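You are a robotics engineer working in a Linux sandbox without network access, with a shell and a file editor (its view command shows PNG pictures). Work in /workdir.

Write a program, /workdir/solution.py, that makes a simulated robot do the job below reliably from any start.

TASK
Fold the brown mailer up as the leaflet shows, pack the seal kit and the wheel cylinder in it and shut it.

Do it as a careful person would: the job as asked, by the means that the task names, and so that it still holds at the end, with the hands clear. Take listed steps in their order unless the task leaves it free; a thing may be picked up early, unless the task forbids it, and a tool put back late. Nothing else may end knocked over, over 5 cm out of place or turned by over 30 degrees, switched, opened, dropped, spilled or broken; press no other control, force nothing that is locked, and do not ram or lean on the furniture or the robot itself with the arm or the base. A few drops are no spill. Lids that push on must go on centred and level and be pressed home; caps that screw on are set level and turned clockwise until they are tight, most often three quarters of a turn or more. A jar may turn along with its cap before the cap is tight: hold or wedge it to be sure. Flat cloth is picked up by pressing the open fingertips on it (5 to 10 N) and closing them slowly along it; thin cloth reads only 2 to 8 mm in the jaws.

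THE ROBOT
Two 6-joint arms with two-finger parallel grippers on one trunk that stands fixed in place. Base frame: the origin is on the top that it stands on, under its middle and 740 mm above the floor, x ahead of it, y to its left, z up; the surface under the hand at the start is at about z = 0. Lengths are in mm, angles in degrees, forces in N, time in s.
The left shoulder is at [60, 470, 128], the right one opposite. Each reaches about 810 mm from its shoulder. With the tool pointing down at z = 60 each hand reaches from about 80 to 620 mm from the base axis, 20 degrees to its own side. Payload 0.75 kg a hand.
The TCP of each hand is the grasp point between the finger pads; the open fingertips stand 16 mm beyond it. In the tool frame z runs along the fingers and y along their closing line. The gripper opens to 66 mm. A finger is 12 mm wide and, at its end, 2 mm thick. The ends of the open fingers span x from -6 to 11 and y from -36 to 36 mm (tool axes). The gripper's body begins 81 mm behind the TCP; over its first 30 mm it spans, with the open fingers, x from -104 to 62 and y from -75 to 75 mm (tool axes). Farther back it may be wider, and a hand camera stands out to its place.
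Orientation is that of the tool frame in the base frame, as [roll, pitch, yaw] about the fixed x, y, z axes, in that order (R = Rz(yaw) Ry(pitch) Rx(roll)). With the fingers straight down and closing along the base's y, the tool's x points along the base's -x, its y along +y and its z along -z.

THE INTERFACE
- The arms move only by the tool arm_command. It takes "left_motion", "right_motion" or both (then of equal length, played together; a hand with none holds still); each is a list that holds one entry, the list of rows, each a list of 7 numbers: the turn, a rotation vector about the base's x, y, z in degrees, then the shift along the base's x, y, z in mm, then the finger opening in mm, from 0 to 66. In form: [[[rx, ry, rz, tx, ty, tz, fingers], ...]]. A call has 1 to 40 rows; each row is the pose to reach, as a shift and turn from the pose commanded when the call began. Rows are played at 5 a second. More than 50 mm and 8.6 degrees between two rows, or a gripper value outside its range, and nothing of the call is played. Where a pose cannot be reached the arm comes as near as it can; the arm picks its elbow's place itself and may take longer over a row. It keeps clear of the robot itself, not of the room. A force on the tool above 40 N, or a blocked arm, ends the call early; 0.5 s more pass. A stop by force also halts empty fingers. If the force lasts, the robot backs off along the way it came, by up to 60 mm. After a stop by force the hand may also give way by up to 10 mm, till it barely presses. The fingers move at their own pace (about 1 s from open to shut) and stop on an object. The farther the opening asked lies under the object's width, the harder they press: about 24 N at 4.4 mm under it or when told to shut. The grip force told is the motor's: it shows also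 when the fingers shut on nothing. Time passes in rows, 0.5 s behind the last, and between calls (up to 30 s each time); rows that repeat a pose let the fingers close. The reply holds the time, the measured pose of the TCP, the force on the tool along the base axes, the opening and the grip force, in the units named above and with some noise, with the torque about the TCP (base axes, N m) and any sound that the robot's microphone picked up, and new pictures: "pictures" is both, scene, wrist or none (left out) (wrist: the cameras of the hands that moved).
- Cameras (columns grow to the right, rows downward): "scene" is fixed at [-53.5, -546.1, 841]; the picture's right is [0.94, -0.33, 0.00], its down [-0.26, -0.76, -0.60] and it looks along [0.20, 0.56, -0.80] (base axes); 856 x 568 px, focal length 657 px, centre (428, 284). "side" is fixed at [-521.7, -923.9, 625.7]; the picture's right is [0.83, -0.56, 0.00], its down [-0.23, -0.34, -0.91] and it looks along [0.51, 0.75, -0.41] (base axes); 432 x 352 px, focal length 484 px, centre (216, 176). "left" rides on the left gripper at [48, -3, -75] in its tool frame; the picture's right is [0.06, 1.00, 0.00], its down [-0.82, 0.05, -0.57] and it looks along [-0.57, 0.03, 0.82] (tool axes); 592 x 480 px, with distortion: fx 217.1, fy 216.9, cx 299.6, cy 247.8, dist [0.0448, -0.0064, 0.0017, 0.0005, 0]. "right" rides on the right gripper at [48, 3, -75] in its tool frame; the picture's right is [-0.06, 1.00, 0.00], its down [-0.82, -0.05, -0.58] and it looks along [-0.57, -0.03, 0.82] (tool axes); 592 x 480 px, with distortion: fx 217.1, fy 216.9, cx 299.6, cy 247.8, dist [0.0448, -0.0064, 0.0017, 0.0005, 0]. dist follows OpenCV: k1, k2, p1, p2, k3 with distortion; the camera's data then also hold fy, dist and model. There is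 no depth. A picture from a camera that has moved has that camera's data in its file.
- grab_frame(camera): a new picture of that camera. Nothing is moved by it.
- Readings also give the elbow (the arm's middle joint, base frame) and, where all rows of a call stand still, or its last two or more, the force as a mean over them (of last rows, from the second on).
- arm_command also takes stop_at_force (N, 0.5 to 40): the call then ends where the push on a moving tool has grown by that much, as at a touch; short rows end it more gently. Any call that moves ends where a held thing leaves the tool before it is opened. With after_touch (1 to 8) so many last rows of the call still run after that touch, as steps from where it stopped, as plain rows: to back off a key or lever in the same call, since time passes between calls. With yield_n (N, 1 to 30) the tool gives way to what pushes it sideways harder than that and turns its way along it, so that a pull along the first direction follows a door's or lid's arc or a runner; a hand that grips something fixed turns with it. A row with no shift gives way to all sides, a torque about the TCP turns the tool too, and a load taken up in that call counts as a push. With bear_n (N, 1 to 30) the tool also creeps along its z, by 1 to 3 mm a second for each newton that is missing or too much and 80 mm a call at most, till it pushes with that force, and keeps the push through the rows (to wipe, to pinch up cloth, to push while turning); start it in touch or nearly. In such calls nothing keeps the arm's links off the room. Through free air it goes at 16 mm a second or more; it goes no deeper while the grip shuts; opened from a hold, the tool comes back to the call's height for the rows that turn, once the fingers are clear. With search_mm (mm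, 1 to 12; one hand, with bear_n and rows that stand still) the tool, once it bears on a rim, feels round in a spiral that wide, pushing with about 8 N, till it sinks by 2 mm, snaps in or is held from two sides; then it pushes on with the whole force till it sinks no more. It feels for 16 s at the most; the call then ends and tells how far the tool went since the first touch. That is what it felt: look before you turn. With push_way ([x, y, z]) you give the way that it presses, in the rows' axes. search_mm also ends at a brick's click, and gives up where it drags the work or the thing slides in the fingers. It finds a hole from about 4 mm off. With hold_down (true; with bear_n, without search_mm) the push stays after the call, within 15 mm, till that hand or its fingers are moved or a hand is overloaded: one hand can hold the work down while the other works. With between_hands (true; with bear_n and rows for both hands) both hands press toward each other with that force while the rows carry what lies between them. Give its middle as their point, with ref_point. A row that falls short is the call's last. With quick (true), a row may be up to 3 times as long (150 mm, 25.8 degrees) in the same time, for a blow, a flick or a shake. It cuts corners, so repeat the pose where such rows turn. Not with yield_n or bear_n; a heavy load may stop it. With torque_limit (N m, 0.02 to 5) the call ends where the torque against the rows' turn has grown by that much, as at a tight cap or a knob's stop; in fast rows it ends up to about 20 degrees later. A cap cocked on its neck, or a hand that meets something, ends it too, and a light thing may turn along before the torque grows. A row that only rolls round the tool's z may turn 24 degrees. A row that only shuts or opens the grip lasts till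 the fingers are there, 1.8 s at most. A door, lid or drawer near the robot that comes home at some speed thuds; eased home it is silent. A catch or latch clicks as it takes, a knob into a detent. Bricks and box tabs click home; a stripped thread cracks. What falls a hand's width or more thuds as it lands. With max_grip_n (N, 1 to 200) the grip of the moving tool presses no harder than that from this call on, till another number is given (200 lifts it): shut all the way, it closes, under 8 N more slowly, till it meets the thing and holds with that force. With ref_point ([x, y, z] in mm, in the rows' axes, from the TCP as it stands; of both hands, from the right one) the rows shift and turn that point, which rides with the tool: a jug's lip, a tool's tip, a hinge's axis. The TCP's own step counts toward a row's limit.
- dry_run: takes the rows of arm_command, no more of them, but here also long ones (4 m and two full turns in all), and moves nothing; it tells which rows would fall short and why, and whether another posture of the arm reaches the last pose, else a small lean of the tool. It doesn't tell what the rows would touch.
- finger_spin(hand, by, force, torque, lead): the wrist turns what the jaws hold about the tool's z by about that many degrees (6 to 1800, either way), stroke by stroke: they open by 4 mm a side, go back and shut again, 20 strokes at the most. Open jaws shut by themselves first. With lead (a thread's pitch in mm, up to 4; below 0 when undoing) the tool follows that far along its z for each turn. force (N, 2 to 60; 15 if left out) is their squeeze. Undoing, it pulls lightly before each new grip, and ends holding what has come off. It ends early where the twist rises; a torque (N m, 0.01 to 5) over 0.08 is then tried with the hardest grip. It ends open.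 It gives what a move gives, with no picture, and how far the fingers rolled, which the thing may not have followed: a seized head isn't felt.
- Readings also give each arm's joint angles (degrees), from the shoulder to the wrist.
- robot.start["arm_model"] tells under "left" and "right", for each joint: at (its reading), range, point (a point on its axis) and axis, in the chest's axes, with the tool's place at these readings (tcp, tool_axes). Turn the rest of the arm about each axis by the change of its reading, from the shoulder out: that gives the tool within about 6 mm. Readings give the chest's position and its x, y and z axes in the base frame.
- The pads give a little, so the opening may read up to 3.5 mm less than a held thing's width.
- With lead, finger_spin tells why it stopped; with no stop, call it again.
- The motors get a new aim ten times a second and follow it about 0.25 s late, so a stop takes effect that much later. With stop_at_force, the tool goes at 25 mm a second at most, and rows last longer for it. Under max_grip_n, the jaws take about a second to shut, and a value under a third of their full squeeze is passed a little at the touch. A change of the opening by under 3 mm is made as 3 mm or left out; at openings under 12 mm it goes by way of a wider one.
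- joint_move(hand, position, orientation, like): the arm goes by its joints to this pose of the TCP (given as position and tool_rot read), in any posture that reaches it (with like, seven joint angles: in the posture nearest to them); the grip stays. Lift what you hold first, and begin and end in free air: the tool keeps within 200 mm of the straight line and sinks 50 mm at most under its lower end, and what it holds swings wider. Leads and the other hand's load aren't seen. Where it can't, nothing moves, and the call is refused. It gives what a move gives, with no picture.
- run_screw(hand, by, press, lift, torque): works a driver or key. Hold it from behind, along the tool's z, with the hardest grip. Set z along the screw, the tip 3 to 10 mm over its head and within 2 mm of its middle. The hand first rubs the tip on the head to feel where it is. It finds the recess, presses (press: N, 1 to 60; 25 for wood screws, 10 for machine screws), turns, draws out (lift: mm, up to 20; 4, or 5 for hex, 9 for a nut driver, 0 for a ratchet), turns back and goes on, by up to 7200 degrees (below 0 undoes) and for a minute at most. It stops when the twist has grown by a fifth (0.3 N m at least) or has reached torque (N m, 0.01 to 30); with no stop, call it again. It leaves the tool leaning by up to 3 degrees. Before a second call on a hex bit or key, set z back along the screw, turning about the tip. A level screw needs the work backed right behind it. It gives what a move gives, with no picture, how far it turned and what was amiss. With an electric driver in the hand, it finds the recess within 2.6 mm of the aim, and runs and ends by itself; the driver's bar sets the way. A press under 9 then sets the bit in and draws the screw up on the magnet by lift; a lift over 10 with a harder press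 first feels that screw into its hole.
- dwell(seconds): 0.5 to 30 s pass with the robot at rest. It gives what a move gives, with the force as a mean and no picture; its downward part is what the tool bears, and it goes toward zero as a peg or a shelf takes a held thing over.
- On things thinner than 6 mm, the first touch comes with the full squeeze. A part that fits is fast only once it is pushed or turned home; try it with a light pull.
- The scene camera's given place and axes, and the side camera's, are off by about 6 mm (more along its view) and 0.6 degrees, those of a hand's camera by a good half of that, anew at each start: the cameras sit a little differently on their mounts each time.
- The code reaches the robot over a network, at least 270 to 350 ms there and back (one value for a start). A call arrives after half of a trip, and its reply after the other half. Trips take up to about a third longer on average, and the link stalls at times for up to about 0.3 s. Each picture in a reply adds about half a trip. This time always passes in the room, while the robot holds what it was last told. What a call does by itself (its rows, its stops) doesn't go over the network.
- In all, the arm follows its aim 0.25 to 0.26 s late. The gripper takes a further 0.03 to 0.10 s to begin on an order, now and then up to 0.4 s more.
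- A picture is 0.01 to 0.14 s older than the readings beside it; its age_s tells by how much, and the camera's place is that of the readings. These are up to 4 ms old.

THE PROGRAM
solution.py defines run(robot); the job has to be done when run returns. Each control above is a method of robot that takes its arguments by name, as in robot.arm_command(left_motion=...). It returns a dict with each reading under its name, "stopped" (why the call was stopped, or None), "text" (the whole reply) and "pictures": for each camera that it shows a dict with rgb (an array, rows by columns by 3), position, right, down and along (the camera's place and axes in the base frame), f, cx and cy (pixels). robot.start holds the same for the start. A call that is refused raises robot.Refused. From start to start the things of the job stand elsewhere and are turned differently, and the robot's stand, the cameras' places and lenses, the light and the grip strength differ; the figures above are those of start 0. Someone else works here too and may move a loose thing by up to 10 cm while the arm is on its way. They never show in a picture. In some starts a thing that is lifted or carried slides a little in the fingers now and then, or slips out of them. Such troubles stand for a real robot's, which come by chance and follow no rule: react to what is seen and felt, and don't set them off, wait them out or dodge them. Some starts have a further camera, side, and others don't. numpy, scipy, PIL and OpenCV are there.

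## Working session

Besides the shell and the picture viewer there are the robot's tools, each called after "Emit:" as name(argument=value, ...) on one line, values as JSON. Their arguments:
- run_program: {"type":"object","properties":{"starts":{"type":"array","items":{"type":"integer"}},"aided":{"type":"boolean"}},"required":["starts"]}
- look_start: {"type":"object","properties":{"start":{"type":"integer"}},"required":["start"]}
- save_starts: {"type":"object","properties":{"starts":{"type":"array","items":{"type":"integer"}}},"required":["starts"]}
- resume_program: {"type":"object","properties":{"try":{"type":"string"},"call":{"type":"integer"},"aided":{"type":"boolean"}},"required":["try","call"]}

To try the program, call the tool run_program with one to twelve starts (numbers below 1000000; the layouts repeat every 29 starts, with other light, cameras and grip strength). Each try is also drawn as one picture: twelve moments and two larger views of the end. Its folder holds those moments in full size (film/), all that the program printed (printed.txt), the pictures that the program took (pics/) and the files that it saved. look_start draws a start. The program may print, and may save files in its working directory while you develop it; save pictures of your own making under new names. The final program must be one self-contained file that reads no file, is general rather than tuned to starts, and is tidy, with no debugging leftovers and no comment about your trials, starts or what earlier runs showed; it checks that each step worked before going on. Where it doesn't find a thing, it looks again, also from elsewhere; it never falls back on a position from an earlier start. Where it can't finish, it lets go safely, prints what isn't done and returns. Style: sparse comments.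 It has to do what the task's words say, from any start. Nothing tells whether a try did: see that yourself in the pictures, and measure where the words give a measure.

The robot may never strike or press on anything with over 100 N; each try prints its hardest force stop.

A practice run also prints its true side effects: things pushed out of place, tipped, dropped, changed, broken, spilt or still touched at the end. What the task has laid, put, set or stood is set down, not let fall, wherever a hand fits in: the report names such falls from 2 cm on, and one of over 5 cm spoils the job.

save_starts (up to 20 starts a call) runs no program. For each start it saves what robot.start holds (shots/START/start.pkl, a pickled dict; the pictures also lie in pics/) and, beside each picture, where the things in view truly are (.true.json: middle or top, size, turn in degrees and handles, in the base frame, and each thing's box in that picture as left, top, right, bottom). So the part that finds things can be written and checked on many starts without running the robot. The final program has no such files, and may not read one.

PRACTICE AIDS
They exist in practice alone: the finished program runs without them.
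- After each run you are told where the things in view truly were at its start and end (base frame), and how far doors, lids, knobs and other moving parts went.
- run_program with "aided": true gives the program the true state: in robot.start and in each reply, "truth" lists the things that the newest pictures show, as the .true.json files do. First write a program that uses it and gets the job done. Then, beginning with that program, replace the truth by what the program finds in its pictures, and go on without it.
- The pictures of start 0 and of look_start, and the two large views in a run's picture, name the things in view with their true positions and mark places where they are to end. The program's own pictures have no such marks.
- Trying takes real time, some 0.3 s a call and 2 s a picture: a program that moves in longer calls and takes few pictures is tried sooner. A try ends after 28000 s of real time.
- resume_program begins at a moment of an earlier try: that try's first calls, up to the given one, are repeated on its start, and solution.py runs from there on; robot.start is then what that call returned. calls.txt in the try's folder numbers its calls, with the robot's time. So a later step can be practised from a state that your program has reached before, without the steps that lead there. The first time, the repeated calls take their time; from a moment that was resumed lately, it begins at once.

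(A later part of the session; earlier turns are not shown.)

View /tmp/v.png

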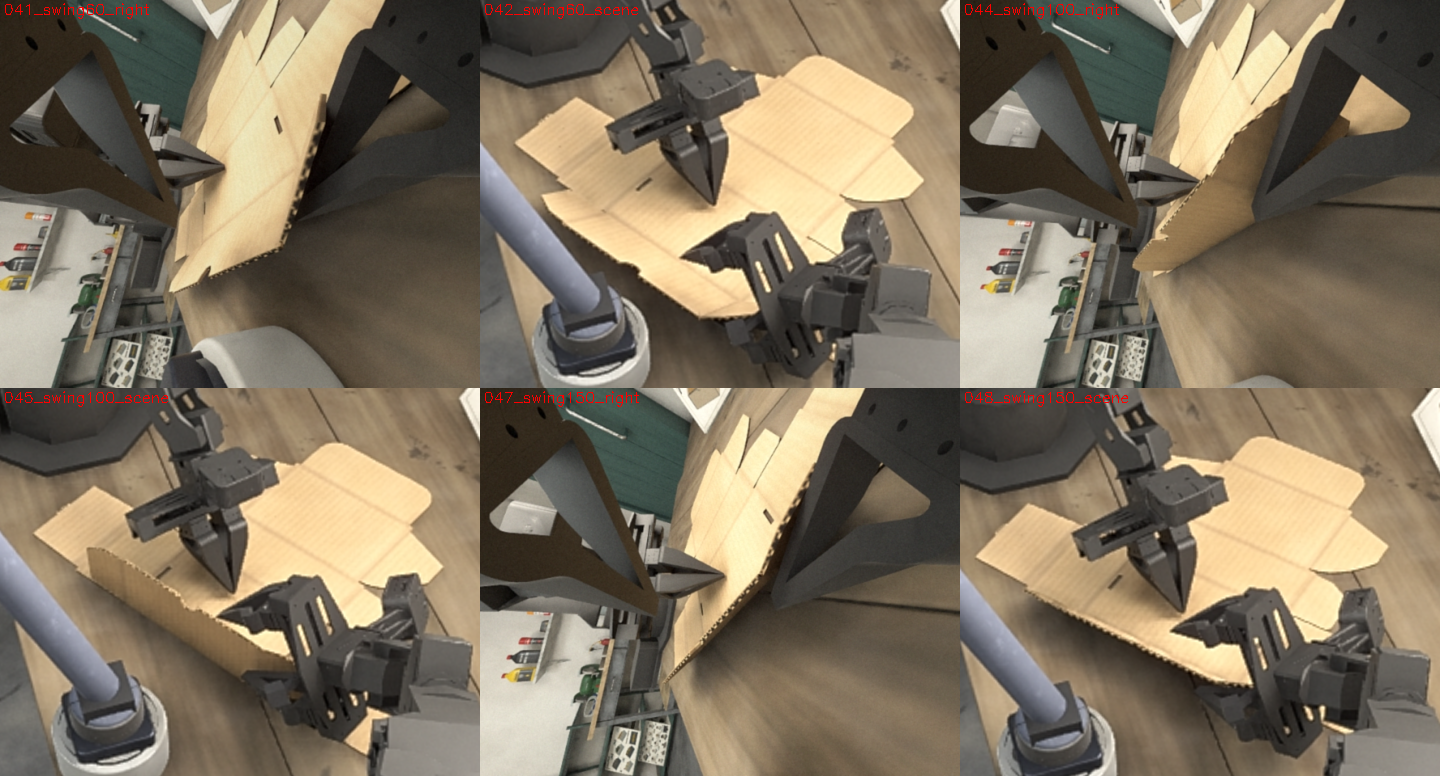

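```bash
cd /workdir && wc -l dev/*.py
```

```text
  130 dev/arm.py
   35 dev/box.py
   49 dev/chk.py
   61 dev/dbg.py
   13 dev/e10.py
   72 dev/geo.py
   82 dev/job.py
   11 dev/lay.py
   71 dev/lib0.py
   21 dev/util.py
    1 dev/x1.py
  546 total
```

```bash
cd /workdir && cat dev/geo.py dev/box.py
```

```text
import numpy as np, cv2
from scipy.spatial.transform import Rotation as Rot
from scipy.optimize import least_squares
A = lambda *v: np.array(v, float)
def unit(v):
    v = np.asarray(v, float); return v / np.linalg.norm(v)
def rpy(v): return Rot.from_euler('xyz', v, degrees=True).as_matrix()
def rotv(v): return cv2.Rodrigues(np.radians(np.asarray(v, float)))[0]
def logr(R): return Rot.from_matrix(R).as_rotvec(degrees=True)
def Rz(a): return rotv([0, 0, a])
class Cam:
    def __init__(s, c):
        U, _, V = np.linalg.svd(np.array([c['right'], c['down'], c['along']], float).T)
        s.R, s.p = U @ V, np.array(c['position'], float)
        s.f = A(c['f'], c.get('fy', c['f'])); s.c = A(c['cx'], c['cy']); s.d = np.array(c.get('dist', [0] * 5), float)
        s.rgb = np.asarray(c['rgb']); s.img = s.rgb.astype(np.float32)
    def pix(s, Q):
        z = np.maximum(Q[..., 2], 1.); x, y = Q[..., 0] / z, Q[..., 1] / z
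        r2 = np.minimum(x * x + y * y, 4.); k1, k2, p1, p2, k3 = s.d
        k = 1 + r2 * (k1 + r2 * (k2 + r2 * k3))
        return np.stack([x * k + 2 * p1 * x * y + p2 * (r2 + 2 * x * x), y * k + p1 * (r2 + 2 * y * y) + 2 * p2 * x * y], -1) * s.f + s.c
    def proj(s, P, R=None, p=None):
        return s.pix((P - (s.p if p is None else p)) @ (s.R if R is None else R))
    def sample(s, q, img=None):
        q = q.astype(np.float32)
        return cv2.remap(s.img if img is None else img, q[..., 0], q[..., 1], cv2.INTER_LINEAR, borderValue=0)
HALF = [(-106, 0), (-106.8, 4), (-109, 7.4), (-112.5, 9.7), (-116.6, 10.5), (-116.6, 85), (-114.8, 85), (-113, 106.3), (-98.4, 132.3), (-58, 132.3), None,
        (-52.9, 136), (-52.9, 153.2), (-48.7, 153.2), (-48.7, 160), (-45.7, 223), (-12, 223), None, (12, 223), (45.7, 223), (48.7, 160), (48.7, 153.2), (52.9, 153.2), (52.9, 136), None,
        (58, 132.3), (98.4, 132.3), (113, 106.3), (113.5, 98), None, (124.5, 97.7), (131.8, 108.4), (141, 118), (150.7, 126), (160.3, 132.8), (189.5, 132.9), (209, 77), None,
        (218, 72.6), (255, 72.4), (263, 70), (268.5, 65.6), (272.3, 60), (274.2, 52), (274.2, 0)]
def outline(half=HALF, step=4.):
    P, N, I = [], [], []
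    for i, (a, b) in enumerate(zip(half, half[1:])):
        if a is None or b is None: continue
        a, b = A(*a), A(*b); L = np.linalg.norm(b - a)
        if L < 3.6: continue
        t = (b - a) / L; n = max(1, int((L - 3) / step))
        for k in range(n):
            q = a + t * (L / 2 + (k - (n - 1) / 2) * step)
            for sg in (1, -1):
                P.append((q[0], q[1] * sg, 3)); N.append((-t[1], t[0] * sg, 0)); I.append(i)
    return np.array(P), np.array(N), np.array(I)
OUT_P, OUT_N, OUT_I = outline()
def edge_search(cam, q, n, reach, feat):
    ts = np.arange(-reach - 3, reach + 3.01, .5)
    v = cam.sample(q[:, None] + n[:, None] * ts[None, :, None], feat)
    g = v[:, :-2] - v[:, 2:]
    g = cv2.GaussianBlur(g, (0, 0), 1., sigmaY=.01)
    inner = np.minimum(v[:, 0:-10], v[:, 2:-8]); outer = np.maximum(v[:, 10:], v[:, 8:-2])
    gg = g[:, 4:-4] * (1 - .3 * np.abs(ts[5:-5]) / reach) * (inner > .55) * (outer > .17)
    k = gg.argmax(1); r = np.arange(len(q))
    a, b, c = g[r, k + 3], g[r, k + 4], g[r, k + 5]
    d = ts[k + 5] + .5 * np.clip(.5 * (a - c) / np.minimum(a - 2 * b + c, -1e-6), -1, 1)
    return d, gg[r, k] > .035
def fit_flat(cam, R, p, reaches=(24, 16, 10, 6, 4, 3)):
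    """Camera pose (R, p) in the blank's frame."""
    h, w = cam.img.shape[:2]
    red = cv2.GaussianBlur(cam.img[..., 0] * .7 + cam.img[..., 1] * .3, (0, 0), .6)
    g = np.stack(np.meshgrid(np.arange(-90, 240, 15.), np.arange(-60, 61, 15.), [3.]), -1).reshape(1, -1, 3)
    v = cam.sample(cam.proj(g, R, p), red); feat = red / np.percentile(v[v > 0], 70)
    for reach in reaches:
        q = cam.proj(OUT_P, R, p); T = np.cross(OUT_N, A(0, 0, 1))
        t = cam.proj(OUT_P + T, R, p) - q; n = np.c_[t[:, 1], -t[:, 0]]; n /= np.linalg.norm(n, axis=1)[:, None]
        n *= np.sign(((cam.proj(OUT_P + OUT_N, R, p) - q) * n).sum(1))[:, None]
        d, ok = edge_search(cam, q, n, reach, feat)
        ok &= (q > 6).all(1) & (q < (w - 6, h - 6)).all(1) & (((OUT_P - p) @ R)[:, 2] > 20)
        tgt = ((q * n).sum(1) + d)[ok]; R0, p0 = R, p
        f = lambda x: np.r_[(cam.proj(OUT_P[ok], rotv(x[3:]) @ R0, p0 + x[:3]) * n[ok]).sum(1) - tgt, x[:3] / 30, x[3:] / 8]
        s = least_squares(f, np.zeros(6), loss='cauchy', f_scale=reach / 6, max_nfev=15)
        R, p = rotv(s.x[3:]) @ R0, p0 + s.x[:3]
    res = s.fun[:-6]
    return R, p, dict(ok=ok, res=res, n=n, q=q, d=d, good=int((np.abs(res) < 1).sum()), rms=np.sqrt(np.mean(np.minimum(res ** 2, 1))), H=s.jac.T @ s.jac)
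def mirrored(half): return half + [(u, -v) for u, v in half[::-1] if v]
def panels():
    """name: (parent, point on the crease, way in which the flat panel points, outline)"""
    P = dict(base=(None, (0, 0), (1, 0), mirrored([(-51.5, 88.2), (51.5, 88.2)])),
             front=('base', (-51.5, 0), (-1, 0), mirrored([(-116.6, 85), (-51.5, 85)])),
             back=('base', (51.5, 0), (1, 0), mirrored([(51.5, 85), (116.5, 85)])),
             lid=('back', (116.5, 0), (1, 0), mirrored([(116.5, 77), (216.1, 77)])),
             tuck=('lid', (216.1, 0), (1, 0), mirrored([(216.1, 72.6), (255, 72.4), (263, 70), (268.5, 65.6), (272.3, 60), (274.2, 52)])))
    ear = [(54.5, 85), (58, 132.3), (98.4, 132.3), (113, 106.3), (114.8, 85)]
    wing = [(120, 77), (124.5, 97.7), (131.8, 108.4), (141, 118), (150.7, 126), (160.3, 132.8), (189.5, 132.9), (209, 77)]
    band = lambda w0, v0, w1, v1: [(-w0, v0), (-w1, v1), (w1, v1), (w0, v0)]
    for s, n in ((1, 'L'), (-1, 'R')):
        for name, parent, v, poly in (('fear', 'front', 85, [(-u, v) for u, v in ear]), ('bear', 'back', 85, ear), ('wing', 'lid', 77, wing),
                                      ('outer', 'base', 88.2, band(52.9, 88.2, 52.9, 153.2)), ('top', 'outer' + n, 153.2, band(48.7, 153.2, 48.7, 160)),
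                                      ('inner', 'top' + n, 160, band(48.7, 160, 45.7, 223))):
            P[name + n] = (parent, (0, s * v), (0, s), [(u, s * v) for u, v in poly])
    return P
PANELS = panels()
class Mailer:
    """Pose and crease angles. Its frame: origin under the middle of the floor, u toward the lid, v to the left."""
    def __init__(s):
        s.p, s.yaw, s.angle = np.zeros(3), 0., dict.fromkeys(PANELS, 0.)
    def at(s, *p): return s.p + Rz(s.yaw) @ A(*p)
    def way(s, *p): return Rz(s.yaw) @ A(*p)
    def local(s, p): return (p - s.p) @ Rz(s.yaw)
    def aim(s, heading, tilt, roll=0): return aim(heading + s.yaw, tilt, roll)
    def frames(s, **angle):
        F = {}
        for name, (parent, at, out, _) in PANELS.items():
            if parent is None: F[name] = Rz(s.yaw), s.p; continue
            R, t = F[parent]; h = A(*at, 1.5); Q = rotv(A(out[1], -out[0], 0) * angle.get(name, s.angle[name]))
            F[name] = R @ Q, t + R @ (h - Q @ h)
        return F
    def on(s, name, u, v, z=1.5, **angle):
        R, t = s.frames(**angle)[name]; return R @ A(u, v, z) + t
```

```bash
cd /workdir && cat dev/arm.py dev/dbg.py
```

```text
def frame(z, x):
    z = unit(z); x = unit(np.asarray(x, float) - z * np.dot(x, z))
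    return np.column_stack([x, np.cross(z, x), z])
DOWN = frame([0, 0, -1], [-1, 0, 0])
def aim(heading, tilt, roll=0):
    """Fingers lean by tilt from straight down toward heading; at roll 0 they close across that heading."""
    return Rz(heading) @ rotv([0, -tilt, 0]) @ Rz(roll) @ DOWN
JOINTS = [0, 1, 3, 4, 5, 6]
TIP = A(2., 0, 16)
class Kin:
    def __init__(s, m, chest):
        s.q0 = A(*m['at'])[JOINTS]; s.range = np.array(m['range'], float)[JOINTS]
        s.axis = [unit(m['axis'][j]) for j in JOINTS]; s.point = [A(*m['point'][j]) + chest for j in JOINTS]
        s.tcp = A(*m['tcp']) + chest
        U, _, V = np.linalg.svd(np.array(m['tool_axes'], float).T); s.tool = U @ V
    def fk(s, q, full=False):
        R, t, ax, pt = np.eye(3), np.zeros(3), [], []
        for a0, p0, d in zip(s.axis, s.point, q - s.q0):
            a, p = R @ a0, R @ p0 + t; ax.append(a); pt.append(p)
            Q = rotv(a * d); R = Q @ R; t = Q @ (t - p) + p
        p, R = R @ s.tcp + t, R @ s.tool
        if not full: return p, R
        ax, pt = np.array(ax), np.array(pt)
        return p, R, np.r_[np.radians(np.cross(ax, p - pt)).T, ax.T], pt
    def ik(s, p, R, q):
        W = A(1, 1, 1, 3, 3, 3)
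        for _ in range(60):
            p1, R1, J, _ = s.fk(q, True)
            e = np.r_[p - p1, np.degrees(cv2.Rodrigues(R @ R1.T)[0].ravel())] * W
            if np.abs(e).max() < .02: break
            J = J * W[:, None]; d = np.linalg.solve(J.T @ J + np.eye(6) * .01, J.T @ e)
            q = np.clip(q + d * min(1, 15 / np.abs(d).max()), *s.range.T)
        return q, np.abs(e).max()
    def solve(s, p, R):
        """Joint angles for a pose with the wrist bent downward, or None."""
        w = p - R[:, 2] * 200 - s.point[0]; w0 = s.point[4] - s.point[0]
        q1 = s.q0[0] + s.axis[0][2] * ((np.degrees(np.arctan2(w[1], w[0]) - np.arctan2(w0[1], w0[0])) + 180) % 360 - 180)
        for q6 in (0, 120, -120):
            q, err = s.ik(p, R, A(q1, 10, 100, 0, 60, q6))
            if err < 1 and q[4] > 0 and abs(q[3]) < 150: return q
class Hand:
    def __init__(s, bot, name):
        s.bot, s.name = bot, name
        s.kin = Kin(bot.last['arm_model'][name], A(0, 0, round(bot.last['chest position'][2])))
        s.dq = np.zeros(6); s.way = np.zeros(6); s.bias = np.zeros(6)
        s.drag = A(.22, 1., .45, .12, .18, .05); s.doubt = np.array([np.diag([.1, (.35 * f) ** 2]) for f in s.drag]); s.learnt = s.q()
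        s.aim = s.q(); s.cmd = s.kin.fk(s.aim + s.lead(s.aim))
        s.grip = float(np.clip(round(s.width()), 0, 66))
    def get(s, k): return np.array(s.bot.last[s.name + '_' + k], float)
    def width(s): return float(s.get('gripper_width'))
    def read(s): return s.get('position'), rpy(s.get('tool_rot'))
    def q(s):
        q = s.get('joint angles')[JOINTS]; p, R, J, _ = s.kin.fk(q, True); J = J[:3]
        return q + J.T @ np.linalg.solve(J @ J.T + np.eye(3) * .3, s.get('position') - p)
    def true(s): return s.kin.fk(s.q() + s.dq)
    def tip(s, off=TIP):
        p, R = s.true(); return p + R @ off
    def lead(s, q):
        """How far the command has to run ahead of each joint: sag under the arm's weight and friction."""
        r = s.stretch(q)
        return A(0, -.55 * r, -.45, 0, -.05, 0) + s.drag * s.way * A(1, .35 + .75 * r, 1, 1, 1, 1) + s.bias
    def stretch(s, q):
        pt = s.kin.fk(q, True)[3]; return np.linalg.norm(pt[4, :2] - pt[0, :2]) / 450
    def learn(s):
        """Takes what the joints still lack, at rest in free air, into the estimates of sag and friction."""
        q = s.q(); miss = s.aim - q; moved = np.abs(q - s.learnt).max()
        for j, w in enumerate(s.way * A(1, .35 + .75 * s.stretch(q), 1, 1, 1, 1)):
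            P = s.doubt[j] + np.diag([.02 + min(moved, 40) * .002, .0005]); H = A(1, w); K = P @ H / (H @ P @ H)
            s.bias[j] += K[0] * miss[j]; s.drag[j] = np.clip(s.drag[j] + K[1] * miss[j], 0, 2); s.doubt[j] = P - np.outer(K, H @ P)
        s.aim = s.learnt = q
    def rebase(s):
        s.cmd = s.read(); s.aim = s.q(); s.way = np.zeros(6); s.bias = np.zeros(6)
    def aimed(s, off=TIP):
        p, R = s.kin.fk(s.aim + s.dq); return p + R @ off, R
    def rows(s, way, speed, turn, off):
        p, R = s.aimed(off); q = s.aim + s.dq; g = s.grip; out = []
        for w in way:
            w = (*w, None, None)
            p1 = p if w[0] is None else np.asarray(w[0], float); R1 = R if w[1] is None else w[1]; g1 = g if w[2] is None else w[2]
            d = logr(R1 @ R.T)
            n = max(1, int(np.ceil(max(np.linalg.norm(p1 - p) / speed, np.linalg.norm(d) / turn) - 1e-3)))
            for k in range(1, n + 1):
                Rk = rotv(d * k / n) @ R; pk = p + (p1 - p) * k / n
                q, err = s.kin.ik(pk - Rk @ off, Rk, q)
                if err > 1: raise ValueError('unreachable %s %s %s' % (s.name, pk, q))
                out.append((q - s.dq, g + (g1 - g) * k / n))
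            p, R, g = p1, R1, g1
        return out
    def swing(s, p, R, grip, off, speed=40, turn=7.):
        """Rows to a pose far off: the point goes straight, the wrist turns the way its joints allow."""
        q0, q1 = s.aim + s.dq, s.kin.solve(p - R @ off, R); p0 = s.aimed(off)[0]
        if q1 is None: raise ValueError('unreachable %s %s' % (s.name, p))
        Rs = [s.kin.fk(q0 + (q1 - q0) * t)[1] for t in np.linspace(0, 1, 9)]
        return [(p0 + (p - p0) * k / 8, Rs[k], grip) for k in range(1, 9)] if abs(q1 - q0)[3:].max() > 60 else [(p, R, grip)]
    def play(s, rows):
        p0, R0 = s.cmd; out = []
        for q, s.grip in rows:
            s.way = np.clip(s.way + (q - s.aim) / .08, -1, 1); s.aim = q
            p, R = s.kin.fk(q + s.lead(q)); step, turn = p - s.cmd[0], logr(R @ s.cmd[1].T)
            k = 1 / max(1, np.linalg.norm(step) / 49, np.linalg.norm(turn) / 8.5)
            s.cmd = p, R = s.cmd[0] + k * step, rotv(k * turn) @ s.cmd[1]
            out.append([*map(float, logr(R @ R0.T)), *map(float, p - p0), float(s.grip)])
        return [out]
class Bot:
    def __init__(s, robot):
        s.r = robot; s.last = robot.start; s.box = Mailer()
        s.L, s.R = Hand(s, 'left'), Hand(s, 'right')
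    def call(s, name, **a):
        r = getattr(s.r, name)(**a)
        if 'left_position' in r: s.last = r
        return r
    def go(s, ways, speed=30, turn=6.5, hold=1, off=TIP, **kw):
        rows = {h: h.rows(w, speed, turn, off[h] if isinstance(off, dict) else off) for h, w in ways.items()}
        n = max(len(v) for v in rows.values()) + hold
        for v in rows.values(): v += [v[-1]] * (n - len(v))
        for i in range(0, n, 40):
            r = s.call('arm_command', **{h.name + '_motion': h.play(v[i:i + 40]) for h, v in rows.items()}, **kw)
            if r['stopped']:
                for h in rows: h.rebase()
                break
        return r
    def settle(s, goals, off=TIP, tol=1., n=3):
        for _ in range(n):
            bad = {h: [g] for h, g in goals.items() if np.linalg.norm(h.tip(off) - g[0]) > tol}
            for h in goals: h.learn()
            if not bad: break
            s.go(bad, off=off)
    def resync(s, h):
        h.cmd = p, R = h.kin.fk(h.aim + h.lead(h.aim))
        s.call('joint_move', hand=h.name, position=[*map(float, p)], orientation=[*map(float, Rot.from_matrix(R).as_euler('xyz', degrees=True))])
import pickle, os, json
LOG = open('log.txt', 'w')
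np.set_printoptions(precision=1, suppress=True, linewidth=200)
def log(*a): print(*a, file=LOG, flush=True)
MOCK = os.getcwd() == '/tmp/mock'
TRUTH, TRACE, N = {}, [], [0]
NAMES = {'front wall': 'front', 'back wall': 'back', 'lid': 'lid', 'tuck flap': 'tuck'}
for _s, _n in (('left', 'L'), ('right', 'R')):
    NAMES.update({_s + k: v + _n for k, v in ((' front ear', 'fear'), (' back ear', 'bear'), (' lid wing', 'wing'), (' outer wall', 'outer'), (' wall top', 'top'), (' inner wall', 'inner'))})
KNOWN = tuple(h + k + ':' for h in ('left_', 'right_') for k in ('position', 'tool_rot', 'force', 'torque', 'gripper_width', 'gripper_force', 'joint angles', 'elbow')) + ('time_s', 'chest', 'taken', 'stops so', 'left_mean', 'right_mean', 'left joints allow', 'right joints allow', 'left_still', 'right_still')
def take(r):
    for x in r.get('truth') or []:
        k = x['name'].replace('brown mailer ', ''); TRUTH[NAMES.get(k, k)] = x
_call, _go = Bot.call, Bot.go
def _logged(s, name, **a):
    N[0] += 1; r = _call(s, name, **a); take(r)
    for l in r.get('text', '').split('\n'):
        if l and not l.startswith(KNOWN) and name != 'grab_frame': log(N[0], '>>', l[:230])
    return r
def _traced(s, ways, *a, **k):
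    q0 = {h: h.q() for h in ways}
    r = _go(s, ways, *a, **k)
    for h in ways:
        TRACE.append(dict(n=N[0], h=h.name, q0=q0[h], q=h.q(), aim=h.aim, way=h.way, bias=h.bias, qc=h.aim + h.lead(h.aim), F=h.get('force'), M=h.get('torque'), z=h.tip()[2], stop=r['stopped']))
    pickle.dump(TRACE, open('trace.pkl', 'wb'))
    return r
Bot.call, Bot.go = _logged, _traced
def show(b, tag, *hs, off=TIP):
    m = b.box
    for h in hs or (b.L, b.R):
        log(N[0], tag, h.name[0], 'tip', m.local(h.tip(off)), 'err', (h.tip(off) - h.aimed(off)[0]) @ Rz(m.yaw), 'F', (h.get('force') @ Rz(m.yaw)).round(), 'w', h.width())
def peek(b, tag, cams=('scene',), use=True, **expect):
    TRUTH.clear(); m = b.box
    if MOCK:
        b.r.expect(b, tag, expect); return
    for c in cams:
        r = b.call('grab_frame', camera=c)
        pickle.dump((r, b.last), open('%03d_%s_%s.pkl' % (N[0], tag, c), 'wb'))
    t = TRUTH.get('brown mailer')
    log(N[0], tag, 't', b.last['time_s'], t and (t['centre'], t['yaw'] + 90, t['tilt']), ' '.join('%s=%.0f' % (k, TRUTH[k]['now']) for k in PANELS if abs(TRUTH.get(k, {}).get('now', 0)) >= 1.5))
    if use:
        if t and t['tilt'] < 3: m.p, m.yaw = A(*t['centre'][:2], 0), t['yaw'] + 90
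        m.angle.update({k: TRUTH[k]['now'] for k in PANELS if 'now' in TRUTH.get(k, {})})
DQ0 = A(2.0, .4, -.5, -3.3, -.4, .2), A(-.2, 0, .3, -.3, .25, -4.3)
def steps(robot, todo):
    """Runs the steps; /workdir/resume.pkl (if there) is the state saved after one of them."""
    old = pickle.load(open('/workdir/resume.pkl', 'rb')) if os.path.exists('/workdir/resume.pkl') else None
    if old: robot.start.setdefault('arm_model', old['arm_model'])
    b = Bot(robot); model = robot.start['arm_model']; take(robot.start)
    if MOCK: robot.bot = b
    if old:
        for h in (b.L, b.R): vars(h).update(old[h.name])
        vars(b.box).update(old['box']); vars(b).update(old['bot']); N[0] = old['n']
        todo = todo[[n for n, _ in todo].index(old['step']) + 1:]
        if MOCK: robot.place(old)
    for name, f in todo:
        log('==', name); f(b)
        st = dict(step=name, n=N[0], arm_model=model, box=vars(b.box), last={k: v for k, v in b.last.items() if k != 'pictures'},
                  bot={k: v for k, v in vars(b).items() if k not in ('r', 'last', 'box', 'L', 'R')})
        for h in (b.L, b.R): st[h.name] = {k: v for k, v in vars(h).items() if k not in ('bot', 'kin')}
        pickle.dump(st, open('state_%s.pkl' % name, 'wb'))
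```

```bash
cd /workdir && cat dev/job.py dev/x1.py; cat b.sh rs.py l.sh v.py
```

```text
UP = A(0, 0, 1)
DOWNWARD = dict(push_way=[0, 0, -1])
def pad(R, width):
    """The tip of the lower finger."""
    a, c = TIP + A(0, width / 2, 0), TIP - A(0, width / 2, 0)
    return a if (R @ a)[2] < (R @ c)[2] else c
def sole(R, width=0):
    """The lowest point of the fingertips."""
    C = np.array([(x, y, 16.) for x in (-6, 11) for y in (-width / 2 - 2, width / 2 + 2)]); z = C @ R[2]
    w = np.exp((z.min() - z) / .5); p = w @ C / w.sum()
    return p + R[2] * (z.min() - p @ R[2])
def give(h):
    """How far the arm yields upward, in mm per N."""
    return .1 + .9 * (np.linalg.norm((h.tip() - h.kin.point[0])[:2]) / 600) ** 2
def touch(b, h, p, R, off):
    """Sets a fingertip lightly on the table. Returns the height at which it came to rest."""
    p = p + (R @ (off - sole(R, h.grip)))[2] * UP
    b.go({h: [(p + 20 * UP, R), (p + 9 * UP,)]}, off=off, speed=8)
    b.settle({h: (p + 6 * UP, R)}, off=off, n=2)
    b.go({h: [(p - max(2, 3 * give(h)) * UP,)]}, off=off, speed=4)
    for _ in range(4):
        z = h.tip(off)[2]; b.go({h: [(h.aimed(off)[0] - 1.5 * UP,)]}, off=off)
        if z - h.tip(off)[2] < .4: break
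    log('  touch', h.name[0], 'z %.1f give %.2f pen %.1f' % (h.tip(off)[2] - p[2], give(h), (h.tip(off) - h.aimed(off)[0])[2]), 'F', h.get('force'))
    return h.tip(off)[2]
def hold(b, goals, force=16):
    """Presses on the card with shut fingers, and keeps pressing."""
    low = {h: p + (R @ (TIP - sole(R)))[2] * UP for h, (p, R) in goals.items()}
    b.go({h: [(low[h] + 24 * UP, goals[h][1], 0), (low[h] + 8 * UP,)] for h in goals}, speed=14)
    b.settle({h: (low[h] + 5 * UP, goals[h][1]) for h in goals}, tol=2, n=1)
    b.go({h: [(low[h] - force * give(h) * .5 * UP,)] for h in goals}, speed=4, hold=4, bear_n=force, hold_down=True, **DOWNWARD)
    for h in goals: log('  hold', h.name[0], b.box.local(h.tip() - low[h] + b.box.p), 'F', h.get('force'), h.get('mean force') if not MOCK else '')
def let_go(b, hands, by=60):
    """Lifts hands that pressed. Pressing has shifted their commanded poses, which are set anew."""
    b.go({h: [(h.tip() + 6 * UP,), (h.tip() + by * UP,)] for h in hands}, speed=20, hold=0)
    for h in hands: b.resync(h)
def butt(b, h, edge, inward, R, off, over):
    """Slides the lower fingertip along the table against an edge. Returns the tip's height."""
    z = touch(b, h, edge - 7 * inward, R, off); deep = h.aimed(off)[0][2] - .5
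    b.go({h: [(edge + over * inward + deep * UP,)]}, off=off, speed=3.5); show(b, 'butt', h, off=off)
    return z
def flip(b, h, hinge, out, length, R, to=45, over=9):
    """Raises a flat flap by the friction of a fingertip on its edge, far enough for the crease to keep some of it."""
    off = pad(R, 66); butt(b, h, hinge + out * length, -out, R, off, over)
    b.go({h: [(hinge + out * (length * np.cos(a) - over) + UP * (1 + length * np.sin(a)),) for a in np.radians(np.linspace(4, to, 8))]}, off=off)
    show(b, 'flip', h, off=off); peek(b, 'flip', (h.name,), use=False)
    b.go({h: [(hinge + out * (length + 16) + UP * length * np.sin(np.radians(to)) * .7,)]}, off=off, speed=10, hold=0)
def start(b):
    b.L.dq, b.R.dq = DQ0; peek(b, 'start')
def shift(b, x, y, yaw, spots):
    m, L, R = b.box, b.L, b.R
    Rs = {L: aim(-70, 15, 0), R: aim(80, 28, -70)}; spot = dict(zip((L, R), spots))
    b.go({h: h.swing(m.at(*spot[h], 70), Rs[h], 0, TIP) for h in Rs})
    hold(b, {h: (m.at(*spot[h], 3), Rs[h]) for h in Rs}, 6); peek(b, 'pressed')
    spot = {h: m.local(h.tip())[:2] for h in Rs}; lead = {h: h.aimed()[0] - h.tip() for h in Rs}
    n = int(max(abs(yaw - m.yaw) / 3, np.linalg.norm(A(x, y, 0) - m.p) / 10)) + 1
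    at = lambda h, t: m.p + (A(x, y, 0) - m.p) * t + Rz(m.yaw + (yaw - m.yaw) * t) @ A(*spot[h], h.tip()[2])
    b.go({h: [(at(h, k / n) + lead[h],) for k in range(1, n + 1)] for h in Rs}, bear_n=6, **DOWNWARD); show(b, 'moved'); peek(b, 'moved', use=False)
    b.go({h: [(h.aimed()[0] + (at(h, 1) - h.tip()) * A(1, 1, 0),)] for h in Rs}, speed=4, bear_n=6, **DOWNWARD)
    for h in Rs: log('  lacks', at(h, 1) - h.tip())
    let_go(b, Rs); peek(b, 'shifted', pose=(x, y, yaw))
def turn1(b): shift(b, 140, 135, 40, ((60, 110), (0, -130)))
def raise_wall(b, wall, to):
    """Gets the lower finger under a wall by way of its right ear and swings the wall up."""
    m, R = b.box, b.R; e = 1 if wall == 'back' else -1
    Rr = m.aim(90, 15, -90); off = pad(Rr, 66)
    b.go({R: R.swing(m.at(80 * e, -142, 70), Rr, 66, off)}, off=off); peek(b, 'before', ('right',))
    flip(b, R, m.at(80 * e, -85, 0), m.way(0, -1, 0), 47.3, Rr); peek(b, 'let', ('right',), **{wall[0] + 'earR': 20})
    def under(a, v):
        Q = m.aim(90, 57 + min(a, 90) / 12, min(a, 100) * (e > 0) - 90); n = m.frames(**{wall: a})[wall][0][:, 2]
        return m.on(wall, 92 * e, v, 0, **{wall: a}) - n * 8.5 * abs(n @ Q[:, 0]), Q
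    b.go({R: [(m.at(88 * e, -150, 22), under(0, 0)[1]), (m.at(88 * e, -146, 8),)]}, off=off); b.settle({R: (m.at(88 * e, -142, 4), None)}, off=off)
    b.go({R: [under(3, -97)]}, off=off, speed=6); show(b, 'in', R, off=off); peek(b, 'in', ('right',), use=False, **{wall[0] + 'earR': 30})
    b.go({R: [under(a, -95) for a in range(8, 50, 5)]}, off=off); show(b, 'up', R, off=off); peek(b, 'up', ('right',), use=False, **{wall: 40})
    b.go({R: [under(a, -97) for a in (35, 20, 6)] + [under(6, -70)]}, off=off, speed=8); show(b, 'under', R, off=off); peek(b, 'under', ('right',), use=False, **{wall: 10})
    for a0, a1 in ((10, 60), (60, 100), (100, to)):
        if a1 > a0: b.go({R: [under(a, -70) for a in np.linspace(a0, a1, 9)]}, off=off); show(b, 'swing', R, off=off); peek(b, 'swing%d' % a1, ('right', 'scene'), use=False, **{wall: a1})
    b.go({R: [under(a, -70) for a in np.linspace(to, to * .45, 8)] + [under(to * .45, -150)]}, off=off); peek(b, 'free', ('right', 'scene'), **{wall: .55 * (to - 8)})
def front_wall(b):
    m, L = b.box, b.L; Rl = m.aim(-110, 30, 0)
    b.go({L: L.swing(m.at(20, 10, 70), Rl, 0, TIP)}); hold(b, {L: (m.at(20, 10, 3), Rl)})
    raise_wall(b, 'front', 150)
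def run(robot): steps(robot, [(f.__name__, f) for f in (start, turn1, front_wall)])
#!/bin/bash
cd /workdir; cat dev/geo.py dev/box.py dev/arm.py dev/dbg.py "$@" > solution.py; python3 -m py_compile solution.py
#!/usr/bin/env python3
"""rs.py RUNNO STEP: arm a resume from the state saved after STEP (no args: disarm)"""
import sys,os,glob,pickle,shutil
if len(sys.argv)<2:
    if os.path.exists('/workdir/resume.pkl'): os.remove('/workdir/resume.pkl')
else:
    d=glob.glob('/workdir/runs/%03d*'%int(sys.argv[1]))[0];shutil.copy(f'{d}/state_{sys.argv[2]}.pkl','/workdir/resume.pkl')
    print('try',os.path.basename(d),'call',pickle.load(open('/workdir/resume.pkl','rb'))['n'])
#!/bin/bash
cat $(ls -td /workdir/runs/*/ | head -1)log.txt
#!/usr/bin/env python3
"""v.py [run] pattern... : montage of saved pkl pictures of a run (default newest)"""
import sys,os; sys.path.insert(0,'/workdir/dev')
from util import *
a=sys.argv[1:]
runs=sorted(glob.glob('/workdir/runs/*'),key=os.path.getmtime)
run=runs[-1]
if a and a[0].startswith('@'): run=sorted(glob.glob('/workdir/runs/'+a.pop(0)[1:]+'*'))[0]
W=420;n=3
while a and a[0][:2] in('w=','n='):
    k=a.pop(0)
    if k[0]=='w':W=int(k[2:])
    else:n=int(k[2:])
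fs=[f for p in a for f in sorted(glob.glob(f'{run}/[0-9]*{p}*.pkl'))]
ims=[]
for f in fs:
    r,last=pickle.load(open(f,'rb'))
    for k,c in r['pictures'].items():
        im=c['rgb']
        if k in('scene','side'):
            m=[t for t in r.get('truth') or [] if t['name']=='brown mailer']
            ctr=np.array(m[0]['centre'] if m else [200,100,0.])+[20,0,50]
            q=proj(c,[ctr])[0];s=230*c['f']/np.linalg.norm(ctr-c['position'])
            M=np.array([[W/2/s,0,W/2-q[0]*W/2/s],[0,W/2/s,W*.405-q[1]*W/2/s]])
            im=cv2.warpAffine(im,M,(W,int(W*.81)),flags=cv2.INTER_CUBIC)
        else: im=cv2.resize(im[::-1,::-1],(W,int(W*.81)),interpolation=cv2.INTER_AREA)
        im=np.ascontiguousarray(im);cv2.putText(im,os.path.basename(f)[:-4],(3,14),0,.5,(255,0,0),1);ims.append(im)
save(grid(ims,min(n,len(ims))))
```

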